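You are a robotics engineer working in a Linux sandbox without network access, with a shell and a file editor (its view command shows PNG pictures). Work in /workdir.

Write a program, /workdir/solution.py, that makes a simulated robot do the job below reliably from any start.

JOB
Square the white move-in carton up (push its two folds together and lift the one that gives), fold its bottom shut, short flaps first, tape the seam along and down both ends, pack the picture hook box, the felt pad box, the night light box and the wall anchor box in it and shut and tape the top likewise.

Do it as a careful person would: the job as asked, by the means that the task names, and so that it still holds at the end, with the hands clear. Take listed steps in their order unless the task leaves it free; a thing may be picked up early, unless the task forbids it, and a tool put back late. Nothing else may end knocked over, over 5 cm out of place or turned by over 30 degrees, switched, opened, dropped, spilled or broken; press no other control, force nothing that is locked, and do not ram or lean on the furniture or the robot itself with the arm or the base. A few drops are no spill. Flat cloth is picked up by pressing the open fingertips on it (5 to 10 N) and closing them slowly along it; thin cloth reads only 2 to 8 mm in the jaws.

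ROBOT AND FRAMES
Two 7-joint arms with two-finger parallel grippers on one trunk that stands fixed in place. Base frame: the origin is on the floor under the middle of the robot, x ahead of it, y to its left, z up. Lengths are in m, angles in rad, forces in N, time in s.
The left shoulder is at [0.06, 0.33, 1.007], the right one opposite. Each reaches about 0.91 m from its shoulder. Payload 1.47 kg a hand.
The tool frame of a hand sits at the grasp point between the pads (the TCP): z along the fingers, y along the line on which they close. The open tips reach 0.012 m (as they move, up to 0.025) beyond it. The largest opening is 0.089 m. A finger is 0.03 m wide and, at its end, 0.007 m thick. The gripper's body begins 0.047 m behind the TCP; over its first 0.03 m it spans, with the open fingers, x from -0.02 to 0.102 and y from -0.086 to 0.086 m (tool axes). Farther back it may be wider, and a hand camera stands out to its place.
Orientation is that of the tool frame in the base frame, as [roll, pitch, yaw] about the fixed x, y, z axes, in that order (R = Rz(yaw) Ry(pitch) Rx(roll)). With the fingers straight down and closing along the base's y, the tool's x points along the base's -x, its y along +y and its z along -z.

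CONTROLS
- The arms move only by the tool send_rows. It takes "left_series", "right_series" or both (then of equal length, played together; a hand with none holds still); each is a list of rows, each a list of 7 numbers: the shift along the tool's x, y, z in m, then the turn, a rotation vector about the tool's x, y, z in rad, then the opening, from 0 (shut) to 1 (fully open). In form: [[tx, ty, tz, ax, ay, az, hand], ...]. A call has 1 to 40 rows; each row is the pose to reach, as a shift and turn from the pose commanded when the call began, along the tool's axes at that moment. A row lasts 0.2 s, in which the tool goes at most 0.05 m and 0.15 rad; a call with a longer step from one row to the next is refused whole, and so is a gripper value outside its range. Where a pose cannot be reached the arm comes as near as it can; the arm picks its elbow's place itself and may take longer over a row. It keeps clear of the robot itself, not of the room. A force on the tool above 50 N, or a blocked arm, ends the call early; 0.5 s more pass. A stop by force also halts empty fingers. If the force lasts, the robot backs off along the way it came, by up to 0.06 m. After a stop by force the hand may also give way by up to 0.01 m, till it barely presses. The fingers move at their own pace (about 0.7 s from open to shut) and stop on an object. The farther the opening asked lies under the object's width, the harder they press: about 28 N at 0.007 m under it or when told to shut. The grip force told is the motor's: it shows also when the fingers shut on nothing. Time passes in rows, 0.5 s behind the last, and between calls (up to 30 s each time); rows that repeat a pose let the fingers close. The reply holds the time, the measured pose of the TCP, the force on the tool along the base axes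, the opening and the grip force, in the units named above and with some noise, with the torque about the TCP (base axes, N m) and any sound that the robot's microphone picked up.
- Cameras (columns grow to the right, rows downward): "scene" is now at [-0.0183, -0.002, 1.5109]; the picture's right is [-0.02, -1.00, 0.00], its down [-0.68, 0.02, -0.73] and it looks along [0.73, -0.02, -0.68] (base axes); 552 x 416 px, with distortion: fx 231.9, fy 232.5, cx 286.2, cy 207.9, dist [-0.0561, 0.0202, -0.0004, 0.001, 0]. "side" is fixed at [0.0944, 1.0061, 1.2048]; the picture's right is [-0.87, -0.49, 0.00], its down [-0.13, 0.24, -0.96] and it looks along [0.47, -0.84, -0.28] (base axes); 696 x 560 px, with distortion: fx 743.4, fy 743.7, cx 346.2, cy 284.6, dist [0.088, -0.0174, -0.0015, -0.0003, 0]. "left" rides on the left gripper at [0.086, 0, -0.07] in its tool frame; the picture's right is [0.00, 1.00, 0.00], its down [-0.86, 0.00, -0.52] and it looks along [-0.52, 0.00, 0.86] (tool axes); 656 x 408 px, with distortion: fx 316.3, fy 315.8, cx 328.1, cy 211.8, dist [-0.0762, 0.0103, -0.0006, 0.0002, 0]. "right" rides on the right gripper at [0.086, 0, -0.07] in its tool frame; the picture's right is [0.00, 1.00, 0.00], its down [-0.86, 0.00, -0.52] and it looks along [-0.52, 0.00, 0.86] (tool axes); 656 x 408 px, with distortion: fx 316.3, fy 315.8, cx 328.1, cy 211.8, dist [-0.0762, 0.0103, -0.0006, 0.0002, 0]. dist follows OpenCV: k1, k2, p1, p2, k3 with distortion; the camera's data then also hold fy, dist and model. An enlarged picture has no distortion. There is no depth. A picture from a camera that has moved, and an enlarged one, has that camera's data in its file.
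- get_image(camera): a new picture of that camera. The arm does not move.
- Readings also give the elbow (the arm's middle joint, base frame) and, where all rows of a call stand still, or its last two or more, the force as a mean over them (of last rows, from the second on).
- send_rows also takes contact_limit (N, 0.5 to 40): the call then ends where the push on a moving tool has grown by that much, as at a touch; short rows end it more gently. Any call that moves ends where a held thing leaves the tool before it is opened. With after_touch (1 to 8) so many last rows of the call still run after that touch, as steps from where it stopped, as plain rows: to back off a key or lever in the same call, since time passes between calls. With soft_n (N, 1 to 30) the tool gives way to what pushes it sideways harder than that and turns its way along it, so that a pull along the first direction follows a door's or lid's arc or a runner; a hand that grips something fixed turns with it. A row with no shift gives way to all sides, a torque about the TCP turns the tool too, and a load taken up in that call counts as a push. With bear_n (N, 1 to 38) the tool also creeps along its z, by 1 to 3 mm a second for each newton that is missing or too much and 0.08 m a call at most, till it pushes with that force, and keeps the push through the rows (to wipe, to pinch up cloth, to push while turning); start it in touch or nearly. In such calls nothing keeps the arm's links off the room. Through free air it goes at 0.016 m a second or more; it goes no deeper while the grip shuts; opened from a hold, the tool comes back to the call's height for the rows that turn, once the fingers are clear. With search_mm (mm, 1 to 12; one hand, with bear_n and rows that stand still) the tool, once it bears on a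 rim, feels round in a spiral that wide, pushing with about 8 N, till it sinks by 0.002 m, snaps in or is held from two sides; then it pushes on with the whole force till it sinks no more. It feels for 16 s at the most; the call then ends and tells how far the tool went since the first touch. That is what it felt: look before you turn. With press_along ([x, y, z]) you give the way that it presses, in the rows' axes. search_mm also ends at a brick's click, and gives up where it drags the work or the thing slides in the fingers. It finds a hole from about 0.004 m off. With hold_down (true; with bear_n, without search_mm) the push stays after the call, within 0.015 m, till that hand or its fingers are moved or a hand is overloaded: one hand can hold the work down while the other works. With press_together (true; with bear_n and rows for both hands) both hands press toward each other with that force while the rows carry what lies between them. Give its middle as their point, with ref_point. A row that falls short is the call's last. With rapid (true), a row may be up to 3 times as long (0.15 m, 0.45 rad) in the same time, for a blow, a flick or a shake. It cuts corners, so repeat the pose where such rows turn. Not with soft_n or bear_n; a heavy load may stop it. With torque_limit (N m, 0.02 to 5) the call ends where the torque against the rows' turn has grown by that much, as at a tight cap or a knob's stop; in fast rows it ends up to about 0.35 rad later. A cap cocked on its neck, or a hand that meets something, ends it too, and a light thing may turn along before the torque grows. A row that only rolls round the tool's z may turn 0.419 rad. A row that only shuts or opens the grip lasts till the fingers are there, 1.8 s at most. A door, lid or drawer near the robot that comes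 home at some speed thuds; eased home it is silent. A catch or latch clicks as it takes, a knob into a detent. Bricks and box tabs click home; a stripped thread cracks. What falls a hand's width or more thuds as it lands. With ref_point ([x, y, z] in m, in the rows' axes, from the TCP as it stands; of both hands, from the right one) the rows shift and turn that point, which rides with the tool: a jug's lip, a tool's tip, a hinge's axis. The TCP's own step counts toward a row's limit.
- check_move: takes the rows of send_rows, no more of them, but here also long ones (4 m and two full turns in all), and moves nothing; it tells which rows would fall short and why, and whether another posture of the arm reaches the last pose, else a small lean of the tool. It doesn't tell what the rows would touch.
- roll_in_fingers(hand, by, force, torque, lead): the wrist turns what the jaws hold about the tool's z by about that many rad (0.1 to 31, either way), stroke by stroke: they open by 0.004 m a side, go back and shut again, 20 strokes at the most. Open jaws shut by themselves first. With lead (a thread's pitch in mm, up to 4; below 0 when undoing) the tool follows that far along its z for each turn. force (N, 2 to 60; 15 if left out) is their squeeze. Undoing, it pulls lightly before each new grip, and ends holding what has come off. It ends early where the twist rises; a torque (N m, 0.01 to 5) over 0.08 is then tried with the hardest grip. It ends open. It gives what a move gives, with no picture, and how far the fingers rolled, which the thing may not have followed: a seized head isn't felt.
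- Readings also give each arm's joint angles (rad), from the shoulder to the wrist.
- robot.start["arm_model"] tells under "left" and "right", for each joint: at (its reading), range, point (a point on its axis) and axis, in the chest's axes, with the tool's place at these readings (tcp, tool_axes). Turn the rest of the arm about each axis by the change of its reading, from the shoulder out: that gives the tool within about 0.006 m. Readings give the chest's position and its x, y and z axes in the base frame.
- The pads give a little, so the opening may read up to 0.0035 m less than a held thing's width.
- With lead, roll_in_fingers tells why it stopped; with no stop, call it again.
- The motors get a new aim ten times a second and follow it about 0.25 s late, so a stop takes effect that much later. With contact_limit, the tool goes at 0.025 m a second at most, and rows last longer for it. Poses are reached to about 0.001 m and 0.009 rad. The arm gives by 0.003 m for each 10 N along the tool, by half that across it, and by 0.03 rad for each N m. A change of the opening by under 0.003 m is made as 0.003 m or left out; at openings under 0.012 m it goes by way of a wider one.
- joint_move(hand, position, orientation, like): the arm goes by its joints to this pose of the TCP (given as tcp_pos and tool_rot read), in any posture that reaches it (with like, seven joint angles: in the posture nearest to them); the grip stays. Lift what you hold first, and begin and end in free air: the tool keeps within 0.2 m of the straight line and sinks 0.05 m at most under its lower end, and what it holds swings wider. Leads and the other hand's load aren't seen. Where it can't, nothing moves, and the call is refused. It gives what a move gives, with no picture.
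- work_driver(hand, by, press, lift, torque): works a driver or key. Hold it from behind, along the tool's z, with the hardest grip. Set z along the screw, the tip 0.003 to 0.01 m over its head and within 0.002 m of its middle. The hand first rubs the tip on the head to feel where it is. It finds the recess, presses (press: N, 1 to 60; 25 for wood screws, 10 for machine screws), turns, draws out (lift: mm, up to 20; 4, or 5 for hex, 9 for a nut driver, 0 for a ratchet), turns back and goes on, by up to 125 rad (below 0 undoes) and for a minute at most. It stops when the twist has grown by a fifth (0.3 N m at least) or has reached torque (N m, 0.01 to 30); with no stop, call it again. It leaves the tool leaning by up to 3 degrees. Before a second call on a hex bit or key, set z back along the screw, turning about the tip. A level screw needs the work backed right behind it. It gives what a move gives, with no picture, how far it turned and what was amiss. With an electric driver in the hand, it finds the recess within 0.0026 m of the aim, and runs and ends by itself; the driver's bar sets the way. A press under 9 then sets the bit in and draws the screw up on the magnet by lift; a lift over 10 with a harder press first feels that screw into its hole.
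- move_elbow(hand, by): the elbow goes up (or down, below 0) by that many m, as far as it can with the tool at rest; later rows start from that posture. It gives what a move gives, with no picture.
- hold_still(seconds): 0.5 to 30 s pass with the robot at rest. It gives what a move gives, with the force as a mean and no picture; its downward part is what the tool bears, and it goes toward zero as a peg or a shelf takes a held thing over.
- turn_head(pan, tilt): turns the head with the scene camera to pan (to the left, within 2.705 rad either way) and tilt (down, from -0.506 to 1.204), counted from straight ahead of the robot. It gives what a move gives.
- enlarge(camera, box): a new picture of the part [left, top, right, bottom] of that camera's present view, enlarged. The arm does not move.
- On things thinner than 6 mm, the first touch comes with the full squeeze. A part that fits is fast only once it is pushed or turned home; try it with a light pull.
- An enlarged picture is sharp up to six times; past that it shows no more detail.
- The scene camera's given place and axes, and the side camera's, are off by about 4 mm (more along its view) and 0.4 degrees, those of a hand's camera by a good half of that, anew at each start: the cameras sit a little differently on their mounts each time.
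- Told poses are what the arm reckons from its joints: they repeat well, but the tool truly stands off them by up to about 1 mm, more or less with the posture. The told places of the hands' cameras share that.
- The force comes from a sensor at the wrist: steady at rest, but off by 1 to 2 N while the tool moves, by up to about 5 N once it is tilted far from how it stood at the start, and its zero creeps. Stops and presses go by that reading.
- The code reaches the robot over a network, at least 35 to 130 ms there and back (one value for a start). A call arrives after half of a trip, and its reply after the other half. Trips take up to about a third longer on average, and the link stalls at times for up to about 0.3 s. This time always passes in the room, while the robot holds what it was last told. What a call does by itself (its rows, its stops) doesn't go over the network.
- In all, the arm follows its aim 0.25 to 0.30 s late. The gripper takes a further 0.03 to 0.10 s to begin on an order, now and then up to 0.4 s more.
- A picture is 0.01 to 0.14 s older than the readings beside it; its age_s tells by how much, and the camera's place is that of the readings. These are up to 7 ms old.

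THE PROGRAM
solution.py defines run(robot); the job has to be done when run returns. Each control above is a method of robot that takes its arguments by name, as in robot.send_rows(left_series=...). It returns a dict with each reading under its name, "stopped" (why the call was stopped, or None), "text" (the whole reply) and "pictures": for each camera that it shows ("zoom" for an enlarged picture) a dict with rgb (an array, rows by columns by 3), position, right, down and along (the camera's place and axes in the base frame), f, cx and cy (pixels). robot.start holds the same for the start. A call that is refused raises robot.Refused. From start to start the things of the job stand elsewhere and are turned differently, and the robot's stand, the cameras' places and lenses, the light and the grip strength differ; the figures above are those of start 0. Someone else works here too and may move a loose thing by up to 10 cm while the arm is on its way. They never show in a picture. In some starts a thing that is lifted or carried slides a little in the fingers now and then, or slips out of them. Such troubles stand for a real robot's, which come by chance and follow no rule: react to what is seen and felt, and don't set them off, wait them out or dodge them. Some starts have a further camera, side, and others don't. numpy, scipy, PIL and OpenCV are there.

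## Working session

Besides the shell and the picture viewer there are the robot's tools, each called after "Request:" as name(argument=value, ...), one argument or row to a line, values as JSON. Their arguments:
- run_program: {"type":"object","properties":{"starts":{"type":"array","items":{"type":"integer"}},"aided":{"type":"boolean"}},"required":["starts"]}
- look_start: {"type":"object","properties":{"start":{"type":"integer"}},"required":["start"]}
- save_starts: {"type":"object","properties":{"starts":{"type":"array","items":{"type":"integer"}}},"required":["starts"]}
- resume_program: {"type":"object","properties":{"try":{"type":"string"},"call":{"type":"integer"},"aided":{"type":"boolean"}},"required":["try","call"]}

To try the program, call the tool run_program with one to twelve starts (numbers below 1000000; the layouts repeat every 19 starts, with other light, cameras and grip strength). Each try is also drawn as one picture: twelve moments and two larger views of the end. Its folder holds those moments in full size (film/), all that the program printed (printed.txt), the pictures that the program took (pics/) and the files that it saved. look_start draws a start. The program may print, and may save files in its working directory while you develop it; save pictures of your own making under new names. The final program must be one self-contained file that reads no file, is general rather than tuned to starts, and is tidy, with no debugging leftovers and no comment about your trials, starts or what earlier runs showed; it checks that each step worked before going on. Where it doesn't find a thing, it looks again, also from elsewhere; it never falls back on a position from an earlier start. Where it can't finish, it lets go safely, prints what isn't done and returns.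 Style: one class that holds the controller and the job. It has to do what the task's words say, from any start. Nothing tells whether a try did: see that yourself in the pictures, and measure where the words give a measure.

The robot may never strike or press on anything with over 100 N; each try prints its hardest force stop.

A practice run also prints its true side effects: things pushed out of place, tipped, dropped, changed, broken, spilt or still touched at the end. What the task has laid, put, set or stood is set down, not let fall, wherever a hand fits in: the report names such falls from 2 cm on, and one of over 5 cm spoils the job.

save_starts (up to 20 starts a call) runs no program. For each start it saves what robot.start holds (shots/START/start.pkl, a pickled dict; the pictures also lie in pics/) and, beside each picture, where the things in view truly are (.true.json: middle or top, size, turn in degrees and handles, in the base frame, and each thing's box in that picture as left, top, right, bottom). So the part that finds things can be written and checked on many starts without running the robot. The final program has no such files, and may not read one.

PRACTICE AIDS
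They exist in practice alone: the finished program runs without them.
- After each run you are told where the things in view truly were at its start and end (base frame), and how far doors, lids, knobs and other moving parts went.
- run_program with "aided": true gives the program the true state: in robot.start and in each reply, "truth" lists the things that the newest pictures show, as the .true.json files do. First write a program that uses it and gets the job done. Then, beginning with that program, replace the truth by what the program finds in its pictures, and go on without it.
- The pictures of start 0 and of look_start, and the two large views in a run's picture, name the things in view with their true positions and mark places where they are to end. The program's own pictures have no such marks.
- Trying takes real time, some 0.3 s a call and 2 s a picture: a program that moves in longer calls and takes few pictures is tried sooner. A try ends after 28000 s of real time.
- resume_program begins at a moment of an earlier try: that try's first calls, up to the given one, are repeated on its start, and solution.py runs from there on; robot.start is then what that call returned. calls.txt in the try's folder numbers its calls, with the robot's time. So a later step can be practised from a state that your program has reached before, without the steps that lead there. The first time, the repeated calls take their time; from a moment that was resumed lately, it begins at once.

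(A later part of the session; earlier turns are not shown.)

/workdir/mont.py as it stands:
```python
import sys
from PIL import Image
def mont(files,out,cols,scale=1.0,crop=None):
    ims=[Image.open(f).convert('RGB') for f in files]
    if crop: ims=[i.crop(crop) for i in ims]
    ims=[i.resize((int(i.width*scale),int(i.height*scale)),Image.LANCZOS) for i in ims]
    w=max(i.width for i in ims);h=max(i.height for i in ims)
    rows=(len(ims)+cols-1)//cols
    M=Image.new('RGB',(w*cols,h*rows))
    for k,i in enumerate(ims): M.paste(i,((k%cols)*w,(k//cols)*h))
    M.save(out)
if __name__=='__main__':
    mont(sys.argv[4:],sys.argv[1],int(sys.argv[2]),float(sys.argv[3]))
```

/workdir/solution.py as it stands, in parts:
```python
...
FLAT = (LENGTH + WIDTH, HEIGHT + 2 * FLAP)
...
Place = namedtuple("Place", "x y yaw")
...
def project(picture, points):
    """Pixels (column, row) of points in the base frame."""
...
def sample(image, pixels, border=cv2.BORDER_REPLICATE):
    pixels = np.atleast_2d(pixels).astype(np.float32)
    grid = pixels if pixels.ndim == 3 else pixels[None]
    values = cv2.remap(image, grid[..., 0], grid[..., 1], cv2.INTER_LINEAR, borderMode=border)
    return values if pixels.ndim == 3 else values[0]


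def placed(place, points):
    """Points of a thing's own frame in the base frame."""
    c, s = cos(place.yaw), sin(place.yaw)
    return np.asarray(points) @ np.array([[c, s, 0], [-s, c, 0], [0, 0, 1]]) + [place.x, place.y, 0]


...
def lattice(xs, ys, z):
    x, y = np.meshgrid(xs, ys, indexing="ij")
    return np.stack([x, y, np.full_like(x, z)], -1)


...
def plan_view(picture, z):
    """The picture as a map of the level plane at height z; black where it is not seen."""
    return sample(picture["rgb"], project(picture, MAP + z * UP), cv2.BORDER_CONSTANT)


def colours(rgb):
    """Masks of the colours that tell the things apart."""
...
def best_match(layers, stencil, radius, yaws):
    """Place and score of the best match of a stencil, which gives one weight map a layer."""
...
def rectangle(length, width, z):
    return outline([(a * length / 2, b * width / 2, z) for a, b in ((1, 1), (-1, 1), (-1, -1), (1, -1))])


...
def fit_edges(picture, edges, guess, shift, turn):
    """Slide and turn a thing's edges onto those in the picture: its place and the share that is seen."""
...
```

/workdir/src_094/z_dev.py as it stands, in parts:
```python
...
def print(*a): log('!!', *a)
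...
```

```bash
cd /workdir; sed -n 330,800p src/d_job.py
```

```text
    @staticmethod
    def holding_short(place, along, z, gap=OPEN):
        """The right hand with its fingertips in line with the seam, out of the left long flap's way."""
        outward = heading(place.yaw - 90)
        return touching(point(place, along, -0.038, z), UP, leaning(outward, 12, outward), gap)

    @staticmethod
    def holding_seam(place, z):
        """Open jaws with a fingertip on each long flap, near the end where the tape comes last."""
        way = heading(place.yaw)
        return touching(point(place, -0.05, 0.0, z), UP, leaning(-way, 28, way), 0.06)

    @staticmethod
    def holding_strip(place, z):
        """Shut fingers on the left long flap, out of the gun's way."""
        return touching(point(place, -0.02, 0.058, z), UP, leaning(heading(place.yaw + 90), 35, heading(place.yaw)))

    def fold_short_flaps(self):
        """Bend the bottom's short flaps in turn; the idle hand keeps the carton from sliding."""
        def poses(hand, *steps):
            return [self.folding_short(hand, self.carton, ON_FLAPS, *step) for step in steps]

        self.hover(lambda place: {hand: self.folding_short(hand, place, ON_FLAPS, 0, 0.11, 0.014) for hand in HANDS},
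                   ON_FLAPS + 0.18, lambda: self.find_carton(ON_FLAPS, ALL_UP, LONG_UP, shears=(-8, -4, 0, 4, 8)))
        for hand, idle in (HANDS[::-1], HANDS):
            self.move({hand: poses(hand, (0, 0.055, 0.014)), idle: poses(idle, (0, -0.008, 0.014))}, 0.02)
            self.tare(hand)
            self.move({hand: poses(hand, (0, 0.055)), idle: poses(idle, (0, -0.008))}, SLOW)
            self.go(hand, *poses(hand, *((angle, 0.052) for angle in np.linspace(10, 110, 11))), speed=0.008)
            self.dwell(hand, 6)
            self.go(hand, *poses(hand, *((angle,) for angle in np.linspace(110, 45, 5)), (25, 0.06, 0.01)), speed=EASY)
            self.move({hand: poses(hand, (0, 0.055, 0.014)), idle: poses(idle, (0, -0.008, 0.014))}, 0.02)
        self.move({hand: [within_reach(hand, poses(hand, (0, 0.11, 0.014))[0])] for hand in HANDS})

    def dwell(self, hand, seconds):
        """Hold a flap bent, so that its crease sets, and feel that it pushes back."""
        self.wait(seconds)
        if np.linalg.norm(self.force(hand)) < 1.0:
            raise Trouble("a flap has slipped from under the finger")

    def crease_short_flaps(self):
        """Press both short flaps so far into the empty carton that they spring back no higher than its rim."""
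        def play(steps, speed):
            self.move({hand: [self.folding_short(hand, self.carton, ON_FLAPS, *step) for step in steps]
                       for hand in HANDS}, speed)

        self.hover(lambda place: {hand: self.folding_short(hand, place, ON_FLAPS, 0, 0.11, 0.014) for hand in HANDS},
                   ON_FLAPS + 0.16, lambda: self.find_carton(ON_FLAPS, LONG_UP))
        play([(20, 0.1), (50, 0.052)], 0.02)
        play([(angle, 0.052) for angle in np.linspace(60, 156, 10)], 0.008)
        self.wait(10)
        play([(angle,) for angle in np.linspace(156, 70, 6)] + [(20, 0.1)], EASY)

    def pin_short_flaps(self):
        """Fold the top's near flap, then the far one with jaws so wide that they end up holding both down."""
        def near(place, angle, radius=0.046, off=0.0):
            outward = -heading(place.yaw)
            hinge = point(place, -LENGTH / 2, 0.028, UPRIGHT + SHORT_HINGE)
            axes = leaning(outward, np.interp(angle, [0, 65], [18, 38]), outward)
            return self.on_flap(hinge, outward, angle, radius, off, axes)

        def far(angle, radius=0.064, off=0.0):
            off += CARD / 2
            return self.holding_short(place, (LENGTH - OPEN) / 2 - radius * sin(angle) + off * cos(angle),
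                                      UPRIGHT + SHORT_HINGE + radius * cos(angle) + off * sin(angle))

        stack = FLOOR + BOXES[0].height + BOXES[2].height
        place = self.hover(lambda place: {"left": shifted(near(place, 0, 0.11, 0.03), 0.06 * heading(place.yaw + 90)),
                                          "right": self.holding_short(place, 0.05, UPRIGHT + 0.17, 0.0)},
                           UPRIGHT + 0.2, lambda: self.find_carton(UPRIGHT, SHORT_UP, *SHORT_SPRUNG))
        self.tare(*HANDS)
        if self.flaps[1] == 0:
            self.go("right", self.holding_short(place, 0.05, stack + 0.015, 0.0), speed=0.025)
            self.go("right", self.holding_short(place, 0.05, stack + 0.002, 0.0), speed=SLOW)
            self.hold_down("right", 10.0, 0.0004)
        self.go("left", near(place, 0, 0.055, 0.02), speed=0.02)
        self.go("left", *(near(place, angle) for angle in range(0, 101, 10)), speed=0.008)
        self.dwell("left", 0.5)
        self.press("left", -UP, 11.0, 0.018)
        self.go("right", self.holding_short(place, 0.05, UPRIGHT + 0.17, 0.0), speed=0.03)
        place = self.carton = self.glimpse(standing(UPRIGHT, FAR_UP), 0.03, 7) or place     # The push slides it.
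        self.go("right", far(0, 0.11, 0.02), speed=0.03)
        self.grip("right", OPEN)
        self.tare("right")
        self.go("right", far(0, 0.064, 0.02), speed=EASY)
        if self.force("right") @ UP < -3.0:
            raise Trouble("a finger has landed on the far flap's rim")
        self.go("right", *(far(angle) for angle in range(0, 97, 8)), speed=0.008)
        self.dwell("right", 0.5)
        self.hold_down("right", 13.0, 0.0006, 0.035)
        self.go("left", near(place, 70, 0.046, 0.02), near(place, 0, 0.11, 0.03), speed=0.02)
        outside = shifted(self.beside_long("left", place, UPRIGHT, 0.11), 0.1 * heading(place.yaw + 150))
        self.travel({"left": outside}, 1.0)
        self.go("left", self.beside_long("left", place, UPRIGHT, 0.08))

    def fold_long_flap(self, hand, along):
        def poses(*angles):
            return [self.folding_long(hand, self.carton, self.middle, angle, radius, 0.0, along)
                    for angle, radius in zip(angles, np.interp(angles, [0, 45], [0.062, 0.048]))]

        self.go(hand, self.beside_long(hand, self.carton, self.middle))
        self.tare(hand)
        self.go(hand, *poses(*range(SPREAD[hand], 0, 10) if self.middle == UPRIGHT else (), 0), speed=EASY)
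        for angles in ((10, 20), (30, 40), (55, 70, 85, 95)):
            self.go(hand, *poses(*angles), speed=0.008)
            if np.linalg.norm(self.force(hand)) > 22:
                raise Trouble("a long flap catches on the short ones")

    def fold_long_flaps(self):
        """Fold the long flaps over the short ones and end with the left hand on both."""
        middle, top = self.middle, self.middle + HEIGHT / 2 + CARD / 2
        if middle == UPRIGHT and not self.top_folded:
            self.pin_short_flaps()
        else:
            self.hover(lambda place: {hand: self.beside_long(hand, place, middle, 0.11) for hand in HANDS},
                       middle + 0.18, lambda: self.find_carton(middle, LONG_UP, AJAR, SHUT))
        place = self.carton
        if middle == ON_FLAPS:
            self.go("right", self.folding_long("right", place, middle, 0, -0.008, 0.03))
            self.go("right", self.folding_long("right", place, middle, 0, -0.008), speed=0.008)
        self.fold_long_flap("left", 0.0)
        self.hold_down("left", 18.0)
        if middle == UPRIGHT:
            self.top_folded = True
            self.nudge("right", 0.1 * UP, 0.02)
            self.go("right", self.beside_long("right", place, middle, 0.12))
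        self.fold_long_flap("right", 0.05)
        self.go("left", self.folding_long("left", place, middle, 50, 0.06, 0.04), speed=EASY)
        self.travel({"left": self.holding_seam(place, top + 0.075)}, top + 0.1)
        self.tare("left")
        self.go("left", self.holding_seam(place, top + 0.003), speed=0.008)
        self.hold_down("left", 12.0)
        self.go("right", self.folding_long("right", place, middle, 60, 0.05, 0.05, 0.05),
                self.beside_long("right", place, middle, 0.13))
        self.hold_down("left", 16.0)

    # Packing

    def spread_long_flaps(self):
        """Bend the long flaps outward so that a hand fits in; each holds the carton down for the other."""
        def pinch(depth, gap, angle=0.0):
            return self.pinching("left", self.carton, UPRIGHT, depth, gap, angle)

        def push(angle, radius=0.052, off=0.0):
            outward = heading(self.carton.yaw - 90)
            hinge = point(self.carton, 0.0, -WIDTH / 2, UPRIGHT + HEIGHT / 2)
            return self.on_flap(hinge, outward, -angle, radius, off, leaning(outward, 5 + angle / 8, outward), side=-1)

        self.hover(lambda place: {"left": within_reach("left", pinch(-0.03, 0.04)),
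                                  "right": shifted(push(0, 0.12), heading(place.yaw - 90) * 0.1)},
                   0.98, lambda: self.find_carton(UPRIGHT, ALL_UP, SHORT_UP))
        self.go("left", pinch(-0.02, 0.04), pinch(0.035, 0.04), speed=EASY)
        if self.grip("left", 0.0) < 0.002:
            raise Trouble("the left long flap is not in the jaws")
        self.go("right", push(0, 0.11, 0.012), push(0, 0.055, 0.012), speed=0.02)
        self.tare("right")
        self.go("right", *(push(angle) for angle in np.linspace(0, 112, 13)), speed=0.008)
        self.go("left", *(pinch(0.035, 0.0, angle) for angle in range(10, 61, 10)), speed=EASY, turn=0.07)
        self.dwell("right", 5)
        self.go("left", *(pinch(0.035, 0.0, angle) for angle in (45, 30, 18)), speed=EASY, turn=0.07)
        self.go("right", *(push(angle) for angle in range(100, 39, -15)), push(30, 0.06, 0.01), push(20, 0.11),
                speed=EASY)
        self.grip("left", 0.03)
        self.go("left", pinch(-0.03, 0.03, 18), speed=0.02)
        self.park(*HANDS, height=0.98)

    @staticmethod
    def box_hold(box, turn=0, pitch=BOX_PITCH):
        """The hand on a box, seen from the middle of its underside; turned by 90, it takes the ends."""
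        span = box.length if turn % 180 else box.width
        return touching(UP * max(0.003, box.height - 0.026), UP, leaning(-heading(turn), pitch, heading(turn)), span)

    def packing(self, place, box, height, lean=None):
        """The left hand with a box so high above its place in the carton, as it rests on its near edge."""
        index = BOXES.index(box)
        along, least = STACKS[index % 2]
        lean = max(least, lean or 0)
        axes = frame(UP * cos(lean) - heading(place.yaw) * sin(lean), heading(place.yaw - 90))
        edge = point(place, along, -0.02, FLOOR + sum(under.height for under in BOXES[index % 2:index:2]) + height)
        return joined(Pose(edge + axes[:, 1] * box.width / 2, axes), self.box_hold(box))._replace(gap=None)

    def choose_hold(self, box, place):
        """The hand, turn and pitch to take a box with: those for packing if there is reach and room."""
        def spare(choice):
            pose = joined(lying_pose(place, BOARD), self.box_hold(box, *choice[1:]))
            return min(spare_reach(choice[0], pose), spare_room(self.carton, pose))

        for hands, turns, pitch in ((["left"], (0, 180), BOX_PITCH), (HANDS, (0, 180), 35),
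                                    (HANDS, (0, 90, 180, 270), 35), (HANDS, (0, 90, 180, 270), 50)):
            best = max(((hand, turn, pitch) for hand in hands for turn in turns), key=spare)
            if spare(best) > 0.008:
                return best
        raise Trouble(f"the {box.name} lies out of reach")

    def take_box(self, box):
        """Find a box, look again from above, grip it and lift it; returns the hand and its pitch."""
        for _ in range(4):
            guess = place = self.find_box(box)
            hand, turn, pitch = self.choose_hold(box, place)
            hold = self.box_hold(box, turn, pitch)
            wide = hold._replace(gap=min(OPEN, hold.gap + 0.024))

            def above(height):
                pose = joined(lying_pose(place, BOARD), wide)
                return within_reach(hand, shifted(pose, height * unit(UP - pose.axes[:, 2])))

            self.travel({hand: above(0.12)}, 0.98)
            place, seen = self.fit_box(self.picture("get_image", camera=hand), box, guess, 0.018)
            if seen > 0.75:
                self.go(hand, above(0.04))
                self.tare(hand)
                if not self.touch(hand, above(0.0).at - self.aim[hand].at, 4.0):
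                    if abs(self.grip(hand, hold.gap - 0.005) - hold.gap) < 0.004:
                        self.held[hand], self.box_grip, self.last_box = box, hold, box
                        self.correct_sight(point(guess, z=BOARD + box.height), point(place, z=BOARD + box.height))
                        self.go(hand, *(above(height)._replace(gap=None) for height in (0.04, 0.12)), speed=0.02)
                        return hand, pitch
                self.grip(hand, wide.gap)
                self.go(hand, above(0.12))
            self.park(hand, height=0.98)
        raise Trouble(f"the {box.name} is not to be had")

    def set_down(self, hand, pose):
        """Lower the box that a hand holds until it rests, at about this pose, and open the jaws a little."""
        self.tare(hand)
        rests = (self.send(self.rows({hand: [shifted(pose, 0.012 * UP)]}, 0.005, 0.05), contact_limit=5.0)
                 or self.touch(hand, -0.035 * UP))
        if not rests or self.pose(hand).at[2] > pose.at[2] + 0.024:      # It may have slid down in the jaws.
            raise Trouble(f"the {self.held[hand].name} does not come to rest where it should")
        self.held[hand] = None
        self.grip(hand, min(OPEN, self.pose(hand).gap + 0.0095))

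    def put_aside(self, hand):
        """Put the box that a hand holds on a free spot from where the left hand can pack it."""
        def poses(place):
            return [(hand, joined(lying_pose(place, TABLE), self.box_grip)),
                    ("left", joined(lying_pose(place, TABLE), self.box_hold(self.held[hand])))]

        zones = patch(-0.07, 0.07, -0.07, 0.07)
        spot = self.best_spot(Place(0.55, 0.15, -20), range(-80, 41, 20), zones, zones, poses)
        goal = poses(spot)[0][1]._replace(gap=None)
        self.travel({hand: shifted(goal, 0.06 * UP)}, 0.98)
        self.set_down(hand, goal)
        self.last_box = None
        self.nudge(hand, 0.08 * UP)
        self.park(hand, height=0.98)

    def pack(self, box):
        for _ in range(3):
            self.find_carton(UPRIGHT, SHORT_UP)
            if box == self.last_box and self.lies_inside(box):
                return
            self.map_table()
            hand, pitch = self.take_box(box)
            if pitch == BOX_PITCH:
                break
            self.put_aside(hand)
        else:
            raise Trouble(f"the {box.name} stays out of reach")
        self.go("left", within_reach("left", shifted(self.aim["left"], (0.99 - self.aim["left"].at[2]) * UP)))
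        place = self.hover(lambda place: {"left": self.packing(place, box, 0.2, 15)}, 0.99,
                           lambda: self.find_carton(UPRIGHT, SHORT_UP))
        above, inside = (within_reach("left", self.packing(place, box, *step), 0.003) for step in ((0.175, 12), (0.0,)))
        self.go("left", above)
        self.set_down("left", inside)
        self.nudge("left", 0.04 * UP)
        self.go("left", above, speed=0.025)
        if not self.lies_inside(box):
            raise Trouble(f"the {box.name} does not lie in the carton")

    def lies_inside(self, box):
        """Whether the left hand's camera sees the colour of this box within the carton's walls."""
        self.travel({"left": self.packing(self.carton, box, 0.2, 15)}, 0.99)
        picture = self.picture("get_image", camera="left")
        self.park("left", height=0.99)
        inside = lattice(np.arange(-0.1, 0.1, 0.003), np.arange(-0.065, 0.065, 0.003), FLOOR + 0.05)
        shown = colours(sample(picture["rgb"], project(picture, placed(self.carton, inside))))[box.label]
        return shown.sum() * 0.003 ** 2 > 0.15 * box.length * box.width

    # Taping

    def gripping_gun(self, gun, height, gap, tilt=0.0, pitch=0.0):
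        turn = Rotation.from_euler("xy", [tilt, pitch], degrees=True).as_matrix()
        tilted = Pose(GUN_RIM - turn @ GUN_RIM + height * UP, turn)
        return joined(joined(lying_pose(gun), tilted), self.gun_hold)._replace(gap=gap)

    def taping(self, place, along, z, lean):
        """The hand that has the gun's roller here, with the handle leaning toward the near end."""
        axes = frame(heading(place.yaw - 90), heading(place.yaw) * sin(lean) - UP * cos(lean))
        return joined(Pose(point(place, along, 0.0, z) - axes @ ROLLER, axes), self.gun_hold)

    def take_gun(self):
        for _ in range(3):
            above = joined(lying_pose(self.gun, 0.13), on_gun(20))._replace(gap=0.06)
            self.travel({"right": above}, 1.03)
            gun, seen = fit_edges(self.picture("get_image", camera="right"), GUN_EDGES, self.gun, 0.02, 6)
            if seen > 0.5:
                self.gun_hold = self.first_hold = upright_hold(gun)
                self.go("right", self.gripping_gun(gun, 0.035, 0.06))
                self.tare("right")
                if not self.touch("right", -0.035 * UP, 4.0) and abs(self.grip("right", 0.0) - 0.023) < 0.005:
                    if not self.gun_home:
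                        self.correct_sight(point(self.gun, z=ROLL_TOP), point(gun, z=ROLL_TOP))
                    self.gun, self.gun_home, self.first_slip = gun, self.gun_home or gun, self.find_slip()
                    self.held["right"] = GUN
                    return
                self.grip("right", 0.06)
                self.go("right", within_reach("right", above))
            self.park("right")
            self.gun = self.find_gun()
        raise Trouble("the tape gun is not to be had")

    def gun_way(self, place, along, height, pitch=90, slide=0.0):
        """The gun's way on the table from a place, and on through the air till it hangs beside the carton.

        It is tilted on the table first: lifted level, it would sag in the jaws. With slide it stays down for longer.
        """
        beside = Place(*point(self.carton, along - GUN_RIM[0], -0.08 - GUN_RIM[1])[:2], self.carton.yaw)
        nearer = between(Place(min(place.x, 0.67), max(place.y, -0.55), -35.0), beside, slide)
        low = [self.gripping_gun(between(place, nearer, share), 0.001 * (share > 0), 0.0, tilt)
               for share, tilt in ((0.0, 0), (0.1, 0), (0.7, 0), (0.8, 15), (0.9, 30), (1.0, 45))]
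        high = [self.gripping_gun(between(nearer, beside, share), np.interp(share, [0, 1 / 3, 1], [0, 0.055, height]),
                                  0.0, min(90, 45 + pitch * share / 1.2), pitch * share)
                for share in np.linspace(0, 1, 7)[1:]]
        return low, high

    def put_gun_back(self, low, high=()):
        """Take the gun backward along a way that begins at its home, and let go of it there."""
        self.go("right", *high[::-1], speed=0.025, turn=0.09)
        self.held["right"] = None
        self.go("right", *low[::-1], speed=EASY, turn=0.07)
        self.grip("right", 0.06)
        self.go("right", within_reach("right", shifted(self.aim["right"], 0.12 * UP)))
        self.gun = self.gun_home

    def return_gun(self):
        """From the near wall the gun goes aside and straight down to the table, where a slip does no harm."""
        if self.held["right"]:
            foot = self.middle + HEIGHT / 2 - TAPE_ENDS[self.middle]
            self.put_gun_back(*self.gun_way(self.gun_home, -0.17, foot - TABLE, 72, 0.4))
        self.park(*HANDS)

    def fetch_gun(self):
        """See that the gun is back in its place; if it has slipped out on the way, slide it there."""
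        self.gun = self.fit_gun(self.gun_home) or self.find_gun()
        if apart(self.gun, self.gun_home) > 0.04 or abs(wrap(self.gun.yaw - self.gun_home.yaw)) > 25:
            self.take_gun()
            self.put_gun_back([self.gripping_gun(between(self.gun_home, self.gun, share), 0.001 * (share > 0), 0.0)
                               for share in np.linspace(0, 1, 9)])
            self.park("right")

    def lay_tape(self):
        """Roll the tape up the far wall, along the seam and down the near wall, and cut it.

        Returns the stretches on which no tape was heard to unroll.
        """
        place, way, missed = self.carton, heading(self.carton.yaw), []
        top, end = self.middle + HEIGHT / 2 + CARD / 2, (LENGTH + CARD) / 2 + ROLLER_RADIUS
        foot = top - TAPE_ENDS[self.middle]

        def roll(*steps):
            self.go("right", *(self.taping(place, *step) for step in steps), speed=0.006, turn=0.05)

        def bear(direction, give, least=5.5):
            """Press the roller on; returns where it is aimed for that, along the seam and in height."""
            if not self.press("right", direction, 4.0, 0.035, give, excess=1.0):
                raise Trouble("the gun's roller does not meet the carton")
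            for _ in range(3):      # A push across the handle pries the jaws, so the force may level off.
                if self.force("right") @ direction < least:
                    self.nudge("right", direction * 2.5 * give, SLOW)
            gun = joined(self.aim["right"], inverse(self.gun_hold))
            aimed = gun.at + gun.axes @ ROLLER
            return local(place, aimed)[0], aimed[2]

        def listen(stretch):
            if "rip" not in self.sounds:
                missed.append(stretch)
            self.sounds = self.sounds.replace("rip", "")

        def carry(*poses):
            self.go("right", *poses, speed=0.025, turn=0.09)
            if not self.check_hold():
                raise Trouble("the tape gun has slid too far in the hand")

        low, high = self.gun_way(self.gun, end + 0.02, 0.055)
        carry(*low, *high)
        self.hold_down("left", 16.0)
        carry(self.taping(place, end + 0.014, foot, 0))
        roll((end + 0.01, foot, 0))
        self.tare("right")
        self.sounds = ""
        for height, least in (((foot + top) / 2, 5.5), (top, 4.2)):
            far, _ = bear(-way, 0.0012, least)
            roll((far, height, 0))
        listen("far wall")
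        clear = top + ROLLER_RADIUS + 0.006
        roll((far + 0.004, top + 0.007, 0), (far, clear, 0), (far - 0.012, clear, 0))
        for along in (0.08, 0.03):
            _, height = bear(-UP, 0.0005)
            roll((along, height, 0))
        listen("seam")
        self.go("left", shifted(self.aim["left"], 0.03 * UP)._replace(gap=0.07), speed=EASY)
        self.go("left", self.holding_strip(place, top + 0.03))
        self.tare("left")
        self.go("left", self.holding_strip(place, top), speed=0.008)
        self.hold_down("left", 16.0)
        self.check_hold()
        _, height = bear(-UP, 0.0005)
        near = -end - 0.006
        steep = max(range(NEAR_LEAN, 54, -2),
                    key=lambda lean: min(0.01, spare_reach("right", self.taping(place, near, top, lean))))
        roll((0.025, height, 0), (-0.02, height, 15), (-0.075, height - 0.002, steep))
        _, height = bear(-UP, 0.001)
        roll((near + 0.02, height, steep))
        listen("seam")
        roll((near + 0.008, top + 0.009, steep), (near, top + 0.004, steep), (near, top - 0.006, steep))
        for height, least in zip(np.linspace(top - 0.016, foot, 4), (5.5, 5.0, 4.5, 4.5)):
            near, _ = bear(way, 0.0008, least)
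            roll((near, height, steep))
        listen("near wall")
        self.sounds = ""
        for lean in (50, 46, 43, 40, 37):
            if "snap" not in self.sounds:
                roll((near, foot + 0.008, lean))
        roll((near - 0.025, foot, 50))
        if "snap" not in self.sounds:
            raise Trouble("the tape is not cut")
        self.go("right", self.taping(place, near - 0.04, foot, 22), speed=EASY, turn=0.07)
        return missed

    def check_tape(self):
        """Look whether tape lies along the whole seam and down the near wall."""
        place, top = self.find_carton(self.middle, SHUT), self.middle + HEIGHT / 2 + CARD
        seam = [point(place, along, 0.0, top) for along in np.linspace(-0.1, 0.1, 11)]
        wall = [point(place, -LENGTH / 2 - CARD, 0.0, top - drop) for drop in (0.018, 0.028, 0.038)]
        picture = self.look_at(point(place, z=self.middle), 0.2)
        for name, spots in (("along the seam", seam), ("down the near wall", wall)):
            if colours(sample(picture["rgb"], project(picture, spots)))["orange"].mean() < 0.9:
                raise Trouble(f"the tape does not lie all {name}")

    def bring_in_reach(self):
        """Look at the shut carton; the hand that holds it slides it if the gun would not get round both its ends."""
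        for slides_left in (2, 1, 0):
            place = self.carton = self.glimpse(standing(self.middle, SHUT), 0.02, 7) or self.carton
            if not slides_left or min(spare_reach(*need) for need in self.taping_needs(place, self.middle)) > 0.009:
                return
            hold = joined(inverse(lying_pose(place)), self.aim["left"])
            self.go("left", *(joined(lying_pose(between(place, self.taping_spot, share)), hold)
                              for share in np.linspace(0, 1, 5)[1:]), speed=SLOW, turn=0.03)
            self.carton = self.taping_spot

    def seal(self):
        self.park(*HANDS)
        self.gun = self.fit_gun(self.gun) or self.find_gun()
        self.fold_long_flaps()
        self.take_gun()
        self.bring_in_reach()
        missed = self.lay_tape()
        self.attempt(self.return_gun)
        if missed:
            raise Trouble(f"no tape has come off on the {missed[0]}")
        self.check_tape()
```

```bash
cd /workdir; cat src/b_ctrl.py src/e_run.py
```

```text
class CartonJob:
    """The two arms, the cameras and the steps of the job."""

    def __init__(self, robot):
        self.robot = robot
        self.reply = robot.start
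        self.aim = {hand: self.pose(hand) for hand in HANDS}
        self.zero = {hand: np.zeros(3) for hand in HANDS}
        self.held = {hand: None for hand in HANDS}
        self.sounds = ""
        self.sight_error, self.sightings = np.zeros(6), []
        self.overview = self.clearance = self.table_edge = None
        self.carton = self.shape = self.flaps = self.bottom_near = self.taping_spot = None
        self.gun = self.gun_home = self.first_slip = None
        self.middle, self.top_folded = ON_FLAPS, False
        self.gun_hold = self.first_hold = self.box_grip = self.last_box = None

    # Moving the arms

    def call(self, control, **arguments):
        reply = getattr(self.robot, control)(**arguments)
        if "left_tcp_pos" in reply:
            self.reply = reply
        self.sounds += " ".join(line for line in reply["text"].splitlines() if line.startswith("heard"))
        return reply

    def pose(self, hand):
        axes = Rotation.from_euler("xyz", self.reply[f"{hand}_tool_rot"]).as_matrix()
        return Pose(np.array(self.reply[f"{hand}_tcp_pos"]), axes, self.reply[f"{hand}_width"])

    def tare(self, *hands):
        for hand in hands:
            self.zero[hand] = np.array(self.reply[f"{hand}_ft_force"])

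    def force(self, hand):
        """The force that the hand exerts, counted from its last taring."""
        return self.zero[hand] - self.reply[f"{hand}_ft_force"]

    def wait(self, seconds):
        self.call("hold_still", seconds=seconds)

    def rows(self, paths, speed, turn):
        """Cut the hands' paths into rows that are played together."""
        rows, last = [], {hand: self.aim[hand] for hand in paths}
        for poses in zip(*paths.values()):
            goal = {hand: pose._replace(gap=last[hand].gap) if pose.gap is None else pose
                    for hand, pose in zip(paths, poses)}
            turns = {hand: turn_between(last[hand].axes, goal[hand].axes) for hand in paths}
            count = math.ceil(max(max(np.linalg.norm(goal[hand].at - last[hand].at) / speed,
                                      np.linalg.norm(turns[hand]) / turn, 1.0) for hand in paths))
            for share in np.arange(1, count + 1) / count:
                rows.append({hand: Pose(last[hand].at + (goal[hand].at - last[hand].at) * share,
                                        last[hand].axes @ Rotation.from_rotvec(turns[hand] * share).as_matrix(),
                                        goal[hand].gap) for hand in paths})
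            last = goal
        return rows

    def send(self, rows, **options):
        """One call of send_rows; returns why it ended early, if it did."""
        series = {}
        for hand in rows[0]:
            start = self.aim[hand]
            series[f"{hand}_series"] = [
                [*map(float, start.axes.T @ (row[hand].at - start.at)),
                 *map(float, turn_between(start.axes, row[hand].axes)),
                 float(np.clip(row[hand].gap / OPEN, 0.0, 1.0))] for row in rows]
        reply = self.call("send_rows", **series, **options)
        self.aim.update(rows[-1])
        reason = reply["stopped"] or next((line for line in reply["text"].splitlines() if "out of reach" in line), None)
        if reason:
            for hand in HANDS if reply["stopped"] else rows[0]:
                self.aim[hand] = self.pose(hand)._replace(gap=self.aim[hand].gap)
        for hand in HANDS:
            self.check_grip(hand)
        return reason

    def check_grip(self, hand):
        """See that a hand still has what it holds; where the grip has gone slack, the fingers get time to catch it."""
        def slack():
            return self.pose(hand).gap < 0.005 or self.reply[f"{hand}_finger_force"] < 2.0

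        thing = self.held[hand]
        if thing and slack():
            self.wait(2)
            if slack():
                self.held[hand] = None
            raise Trouble(f"the {thing.name} has slipped in the {hand} hand")

    def move(self, paths, speed=FAST, turn=0.12):
        """Take each hand of paths through its poses, all in step."""
        rows, shortfalls = self.rows(paths, speed, turn), 0
        while rows:
            batch = rows[:min(40, int(2.8 / turn))]
            reason = self.send(batch)
            if not reason:
                rows = rows[len(batch):]
                continue
            done = int(re.search(r"row (\d+)", reason + " row 1").group(1))
            if "out of reach" in reason:
                shortfalls += 1
                if shortfalls > 8 or any(np.linalg.norm(self.aim[hand].at - goal.at) > 0.012
                                         or np.linalg.norm(turn_between(self.aim[hand].axes, goal.axes)) > 0.06
                                         for hand, goal in batch[done - 1].items()):
                    raise OutOfReach(reason)
            elif "left the tool" in reason:
                done = min(done, len(rows) - 1)
            else:
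                raise Trouble(reason)
            rows = self.rows({hand: [row[hand] for row in rows[done:]] for hand in paths}, speed * 1.01, turn * 1.01)

    def go(self, hand, *poses, speed=FAST, turn=0.12):
        self.move({hand: poses}, speed, turn)

    def nudge(self, hand, by, speed=EASY):
        self.go(hand, shifted(self.aim[hand], by), speed=speed)

    def grip(self, hand, gap):
        """Open or shut the jaws where they are; returns the opening reached."""
        self.go(hand, self.aim[hand]._replace(gap=gap))
        return self.pose(hand).gap

    def touch(self, hand, by, newtons=2.0):
        """Move until the hand meets something; returns whether it did."""
        rows = self.rows({hand: [shifted(self.aim[hand], by)]}, 0.002, 0.1)[:40]
        return bool(self.send(rows, contact_limit=newtons))

    def press(self, hand, direction, newtons, limit, give=0.0008, excess=0.2):
        """Push on by short steps, which leave the other hand's hold alone; returns whether the force is reached."""
        gone = step = 0.0
        for _ in range(20):
            missing = newtons - self.force(hand) @ direction
            if -excess < missing / newtons < 0.2:
                return True
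            if missing * step < 0:
                give /= 2
            step = float(np.clip(missing * give, -0.006, 0.006))
            gone += step
            if gone > limit:
                break
            self.nudge(hand, direction * step, SLOW)
        return False

    def hold_down(self, hand, newtons, give=0.0008, limit=0.022):
        if not self.press(hand, -UP, newtons, limit, give):
            raise Trouble(f"the {hand} hand finds nothing firm to press on")

    def way(self, hand, goal, height):
        """A way through free air, no lower than height, that keeps the wrist within its turn."""
        start = self.aim[hand]
        (swing, twist), (goal_swing, goal_twist) = swing_twist(start.axes), swing_twist(goal.axes)
        wound = bearing(start.at - SHOULDERS[hand]) + SIDES[hand] * math.degrees(self.reply[f"{hand}_joint angles"][6])
        twist = wound + wrap(twist - wound)
        goal_twist = LEAST_TWIST[hand] + (goal_twist - LEAST_TWIST[hand]) % 360
        begin, end = (pose.at + UP * max(0.0, height - pose.at[2]) for pose in (start, goal))
        poses = [within_reach(hand, Pose(begin + (end - begin) * share,
                                         from_swing_twist(swing + (goal_swing - swing) * share,
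                                                          twist + (goal_twist - twist) * share), goal.gap))
                 for share in np.linspace(0, 1, 7)]
        return [poses[0]._replace(gap=start.gap)] + poses[1:] + [within_reach(hand, goal)]

    def travel(self, goals, height):
        """Take hands through free air to their goals; an arm that gets stuck goes by its joints."""
        try:
            self.move({hand: self.way(hand, goal, height) for hand, goal in goals.items()})
        except OutOfReach:
            for hand, goal in goals.items():
                self.swing(hand, self.way(hand, goal, height)[-2])
                self.go(hand, *self.way(hand, goal, height)[-2:])
        for hand in goals:      # A row that falls short under load leaves the robot with another aim than is noted.
            if not self.held[hand] and np.linalg.norm(self.pose(hand).at - self.aim[hand].at) > 0.003:
                goal, self.aim[hand] = self.aim[hand], self.pose(hand)._replace(gap=self.aim[hand].gap)
                self.go(hand, goal)

    def swing(self, hand, pose):
        """Go to a pose by the joints, into the posture with the elbow up and the wrist unwound."""
        azimuth = bearing(pose.at - SHOULDERS[hand])
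        twist = wrap(swing_twist(pose.axes)[1] - azimuth)
        like = [-SIDES[hand] * math.radians(azimuth), 0.1, 0.0, 1.7, 0.0, 1.4, SIDES[hand] * math.radians(twist)]
        try:
            self.call("joint_move", hand=hand, position=pose.at.tolist(), like=like,
                      orientation=Rotation.from_matrix(pose.axes).as_euler("xyz").tolist())
        except self.robot.Refused as refusal:
            raise OutOfReach(f"the {hand} arm finds no way: {refusal}") from refusal
        self.aim[hand] = self.pose(hand)._replace(gap=self.aim[hand].gap)

    def parked(self, hand):
        return np.linalg.norm(self.aim[hand].at - PARKED[hand]) < 0.01

    def park(self, *hands, height=1.06):
        """Take hands out of the view, and undo the twist that the arms gather on their ways."""
        goals = {hand: Pose(PARKED[hand], frame(-UP, AHEAD)) for hand in hands if not self.parked(hand)}
        if goals:
            self.travel(goals, height)
        for hand, goal in goals.items():
            if max(abs(self.reply[f"{hand}_joint angles"][joint]) for joint in (2, 4)) > 0.35:
                with contextlib.suppress(OutOfReach):
                    self.swing(hand, goal)

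    # The whole job

    def withdraw(self):
        """Put down what the hands hold, let go of the carton and park."""
        def rise(hand):
            if self.held[hand]:
                raised = shifted(self.aim[hand], max(0.0, self.middle + 0.25 - self.aim[hand].at[2]) * UP)
                self.go(hand, within_reach(hand, raised), speed=0.02)

        def put_down(hand):
            if self.held[hand] == GUN:
                self.put_gun_back(*self.gun_way(self.gun_home, 0.05, self.middle + 0.11 - TABLE))
            elif self.held[hand]:
                self.put_aside(hand)

        def let_go(hand):
            if not self.held[hand] and not self.parked(hand):
                self.grip(hand, min(OPEN, self.pose(hand).gap + 0.015))
                self.go(hand, within_reach(hand, shifted(self.aim[hand], 0.06 * UP)), speed=EASY)

        def leave(hand):
            if not self.held[hand]:
                self.park(hand)

        for action in (rise, put_down, let_go, leave) * 2:
            for hand in HANDS[::-1]:
                with contextlib.suppress(Trouble, self.robot.Refused):
                    action(hand)

    def attempt(self, step):
        """Do a step; if it fails, let go and begin it anew from what is then seen."""
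        for tries_left in range(5, -1, -1):
            try:
                return step()
            except (Trouble, self.robot.Refused) as trouble:
                print(f"Trouble: {trouble}")
                self.withdraw()
                if not tries_left or any(self.held.values()):
                    raise

    def stages(self):
        return [("squaring the carton up", [self.survey, self.square_up]),
                ("standing it bottom up", [self.stand_up, self.swing_round]),
                ("folding the bottom's short flaps", [self.fold_short_flaps, self.crease_short_flaps]),
                ("shutting and taping the bottom", [self.seal]),
                ("turning the carton upright", [self.fetch_gun, self.turn_upright, self.spread_long_flaps]),
                *((f"packing the {box.name}", [partial(self.pack, box)]) for box in BOXES),
                ("shutting and taping the top", [self.seal]),
                ("putting the tape gun back", [self.fetch_gun])]

    def do_job(self):
        stages = self.stages()
        for index, (_, steps) in enumerate(stages):
            try:
                for step in steps:
                    self.attempt(step)
            except (Trouble, self.robot.Refused):
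                print("Not done: " + "; ".join(name for name, _ in stages[index:]) + ".")
                return
        print("The carton is packed and taped.")


def run(robot):
    CartonJob(robot).do_job()
```

```bash
cd /workdir; python3 mont.py v/a.png 2 1.0 keep/f141/009_zoom.png keep/f141/011_right.png keep/f147/010_zoom.png keep/f147/012_right.png
```

```text
(no output)
```

View /workdir/v/a.png

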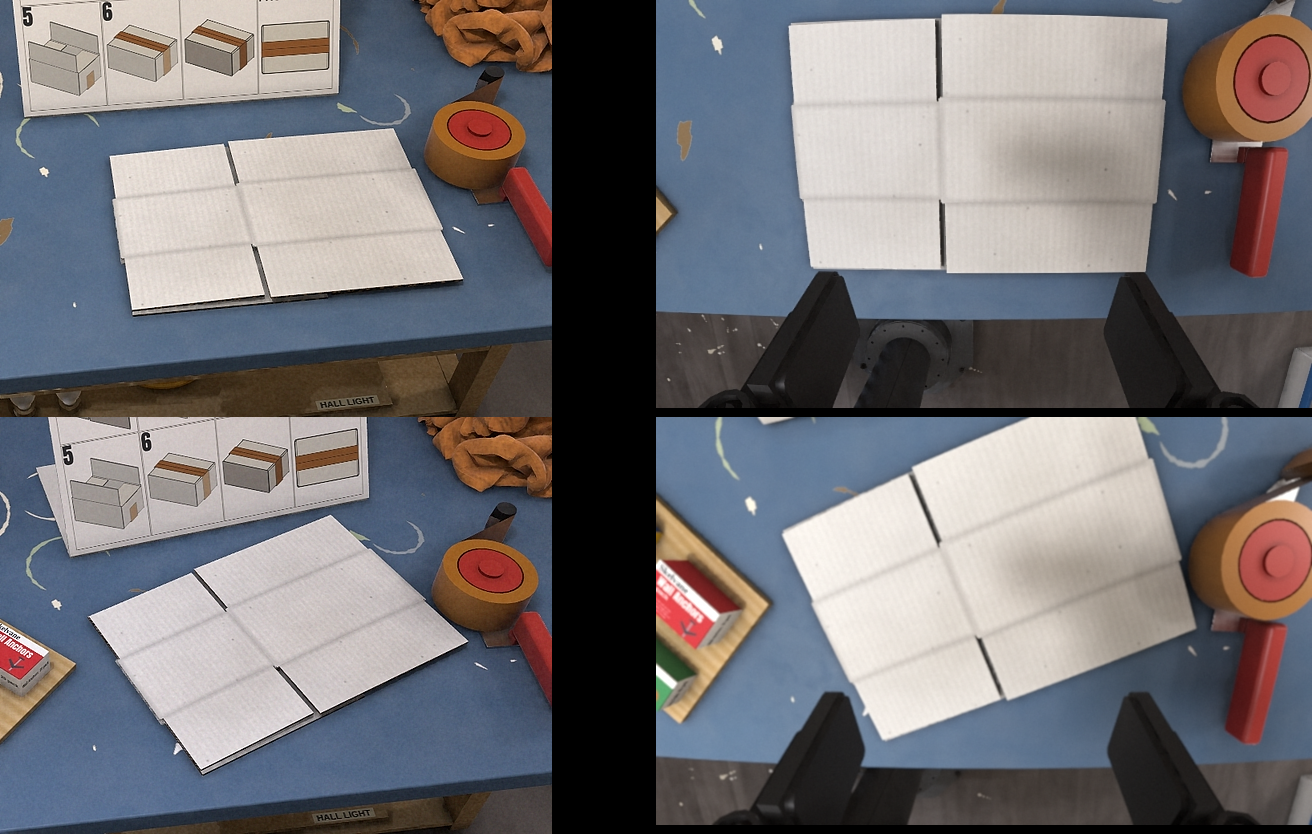

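```bash
cd /workdir; cat keep/f141/011_right.json; echo; cat keep/f141/009_zoom.json; echo; cat sliptest.py | head -40
cat > caltest.py <<'E'
import sys, json, glob, numpy as np, cv2
import solution as S
def load(p):
    d=json.load(open(p[:-4]+'.json'))
    d={k:(np.array(v) if isinstance(v,list) else v) for k,v in d.items()}
    d['rgb']=cv2.imread(p)[...,::-1].copy()
    return d
def stencil(along, across):
    outside = np.maximum(abs(along) - S.FLAT[0] / 2, abs(across) - S.FLAT[1] / 2)
    return outside < 0, (outside >= 0) & (outside < 0.02)
for d in ('keep/f141','keep/f147'):
    fs=sorted(glob.glob(d+'/*.png'))[4:16]
    flat=None
    for f in fs:
        if 'scene' in f: continue
        p=load(f)
        if flat is None:
            m=S.colours(S.plan_view(p,S.FLAT_TOP))
            flat,score=S.best_match([m['white'],m['blue']],stencil,0.26,range(-180,0,4))
            print(f,flat,score); continue
        if 'right' in f:
            print(f,S.fit_edges(p,S.FLAT_EDGES,flat,0.035,4))
        else:
            flat,seen=S.fit_edges(p,S.FLAT_EDGES,flat,0.025,6)
            print(f,flat,seen)
E
python3 -W ignore caltest.py
```

```text
{"position": [0.693, -0.2609, 1.0753], "right": [-0.0011, -1.0, 0.002], "down": [-0.9812, 0.0015, 0.1929], "along": [-0.1929, -0.0017, -0.9812], "f": 316.3, "cx": 328.1, "cy": 211.8, "fy": 315.8, "dist": [-0.0762, 0.0103, -0.0006, 0.0002, 0], "model": "radial", "age_s": 0.03}
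{"position": [-0.0245, -0.0093, 1.5015], "right": [-0.1188, -0.9929, 0.0], "down": [-0.7575, 0.0907, -0.6465], "along": [0.6419, -0.0768, -0.7629], "f": 893.9, "cx": 134.8, "cy": 274.3, "age_s": 0.046}
import sys, glob, json, math, re
sys.path.insert(0,'/tmp')
import numpy as np, cv2
from PIL import Image
import new_sol as N, old_sol as O
CAM=np.column_stack([[0,1,0],N.unit([-0.857,0,-0.515]),N.unit([-0.515,0,0.857])])
def load(f):
    p=json.load(open(f[:-4]+'.json')); p={k:(np.array(v) if isinstance(v,list) else v) for k,v in p.items()}
    p['rgb']=np.array(Image.open(f).convert('RGB'))
    A=np.column_stack([p['right'],p['down'],p['along']])@CAM.T; u,_,v=np.linalg.svd(A); A=u@v
    return p, N.Pose(p['position']-A@[0.086,0,-0.07],A,0.022)
def slip(M,p,pose,pitch,hold=None):
    class J(M.CartonJob):
        def __init__(s): pass
        def picture(s,*a,**k): return p
        def pose(s,h): return pose
    j=J(); j.first_hold=M.on_gun(pitch); j.gun_hold=hold or j.first_hold
    ls=M.least_squares; info={}
    def spy(*a,**k):
        r=ls(*a,**k); info.update(n=len(r.fun),share=np.mean(abs(r.fun)<0.001),aside=r.x[2]); return r
    M.least_squares=spy
    try: x=j.find_slip()
    except M.Trouble: x=np.array([np.nan,np.nan])
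    M.least_squares=ls
    return x*[1000,57.3],info
def held(d):
    for f in sorted(glob.glob(d+'/*_right.png'))[1:]:
        p,pose=load(f)
        if pose.at[2]<0.79 and pose.axes[2,2]<-0.8 and pose.at[1]<-0.3: pitch=5*round(math.degrees(math.acos(min(1,-pose.axes[2,2])))/5); yield f,p,pose,pitch,True
        elif pose.axes[2,2]>-0.6: yield f,p,pose,pitch,False
if __name__=='__main__':
  for d in sorted(glob.glob(sys.argv[1] if len(sys.argv)>1 else 'keep/p*')):
    row=[]; shares=[]; ns=[]; asides=[]
    for f,p,pose,pitch,first in held(d):
        o,io=slip(O,p,pose,pitch); n,i=slip(N,p,pose,pitch)
        shares.append(i.get('share',0)); ns.append(i.get('n',0)); asides.append(i.get('aside',0))
        if first: o0,n0=o,n; row.append('|')
        else: row.append('%.1f,%.1f/%.1f,%.1f'%(*(o-o0),*(n-n0)))
    print(d[-3:],'share %.2f n %d aside %.1f..%.1f'%(min(shares),min(ns),min(asides)*1e3,max(asides)*1e3),' '.join(row))
keep/f141/008_zoom.png Place(x=np.float64(0.6859999999999999), y=np.float64(-0.26), yaw=-88.0) 0.8944529891014099
keep/f141/009_zoom.png Place(x=np.float64(0.6859999999999999), y=np.float64(-0.260625), yaw=-89.19792584159939) 0.9846153846153847
keep/f141/011_right.png (Place(x=np.float64(0.6956249999999999), y=np.float64(-0.26018749999999996), yaw=-88.91840981189287), 0.5846153846153846)
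keep/f141/014_zoom.png Place(x=np.float64(0.6859999999999999), y=np.float64(-0.260625), yaw=-89.19792584159939) 0.9846153846153847
keep/f141/016_right.png (Place(x=np.float64(0.6886249999999999), y=np.float64(-0.25975), yaw=-91.29429606439831), 0.5692307692307692)
keep/f141/019_zoom.png Place(x=np.float64(0.6859999999999999), y=np.float64(-0.260625), yaw=-89.19792584159939) 0.9923076923076923
keep/f141/021_right.png (Place(x=np.float64(0.6951875), y=np.float64(-0.26018749999999996), yaw=-88.77865179703961), 0.5846153846153846)
keep/f141/024_zoom.png Place(x=np.float64(0.6859999999999999), y=np.float64(-0.260625), yaw=-89.19792584159939) 0.9923076923076923
keep/f141/027_zoom.png Place(x=np.float64(0.6859999999999999), y=np.float64(-0.258125), yaw=-89.19792584159939) 1.0
keep/f141/028_zoom.png Place(x=np.float64(0.6866249999999999), y=np.float64(-0.260625), yaw=-89.39758014853261) 0.9538461538461539
keep/f147/009_zoom.png Place(x=np.float64(0.626), y=np.float64(-0.28800000000000003), yaw=-68.0) 0.8936452269554138
keep/f147/010_zoom.png Place(x=np.float64(0.6285000000000001), y=np.float64(-0.28800000000000003), yaw=-68.0) 1.0
keep/f147/012_right.png (Place(x=np.float64(0.6245625000000001), y=np.float64(-0.3002500000000001), yaw=-70.09637022279892), 0.6)
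keep/f147/015_zoom.png Place(x=np.float64(0.6272500000000001), y=np.float64(-0.28737500000000005), yaw=-67.40103707920031) 0.9692307692307692
keep/f147/017_right.png (Place(x=np.float64(0.6250625000000002), y=np.float64(-0.30050000000000004), yaw=-69.91668134655902), 0.5846153846153846)
keep/f147/020_zoom.png Place(x=np.float64(0.6278750000000002), y=np.float64(-0.2861250000000001), yaw=-68.00000000000001) 0.9769230769230769
keep/f147/022_right.png (Place(x=np.float64(0.6248125000000003), y=np.float64(-0.3001250000000001), yaw=-69.9566122079457), 0.5923076923076923)
keep/f147/025_zoom.png Place(x=np.float64(0.6278750000000002), y=np.float64(-0.2861250000000001), yaw=-68.00000000000001) 0.9769230769230769
keep/f147/028_zoom.png Place(x=np.float64(0.6266250000000002), y=np.float64(-0.2873750000000001), yaw=-67.2013827722671) 1.0
keep/f147/029_zoom.png Place(x=np.float64(0.6278750000000002), y=np.float64(-0.28612500000000013), yaw=-68.00000000000001) 0.9846153846153847
```

```bash
cd /workdir; cat > caltest2.py <<'E'
import sys, json, glob, numpy as np, cv2
import solution as S
from caltest_lib import *
out=[]
for f,g in (('keep/f141/011_right.png',S.Place(0.686,-0.2606,-89.2)),('keep/f147/012_right.png',S.Place(0.6285,-0.288,-68))):
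    p=load(f)
    pl,seen=S.fit_edges(p,S.FLAT_EDGES,g,0.035,4)
    # rectified view
    xs=np.arange(-0.21,0.21,0.0005); ys=np.arange(-0.15,0.15,0.0005)
    pts=S.placed(pl,S.lattice(xs,ys,S.FLAT_TOP))
    im=S.sample(p['rgb'],S.project(p,pts)).transpose(1,0,2)[::-1].copy()
    c=lambda a,b:(int(round((a+0.21)/0.0005)),int(round((0.15-b)/0.0005)))
    cv2.rectangle(im,c(-S.FLAT[0]/2,-S.FLAT[1]/2),c(S.FLAT[0]/2,S.FLAT[1]/2),(255,0,0),1)
    out.append(im)
cv2.imwrite('v/a.png',np.vstack(out)[...,::-1])
E
cat > caltest_lib.py <<'E'
import json, numpy as np, cv2
def load(p):
    d=json.load(open(p[:-4]+'.json'))
    d={k:(np.array(v) if isinstance(v,list) else v) for k,v in d.items()}
    d['rgb']=cv2.imread(p)[...,::-1].copy()
    return d
E
python3 -W ignore caltest2.py; ls runs | tail -30; ls keep
```

```text
092_start120
092_start121
092_start122
092_start123
092_start124
092_start125
093_start126
093_start127
093_start128
093_start129
093_start130
093_start131
093_start132
093_start133
093_start134
093_start135
093_start136
093_start137
094_start134
094_start138
094_start139
094_start140
094_start141
094_start142
094_start143
094_start144
094_start145
094_start146
094_start147
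094_start148
f140
f141
f147
p126
p127
p128
p129
p130
p131
p132
p133
p134
p135
p136
p137
```

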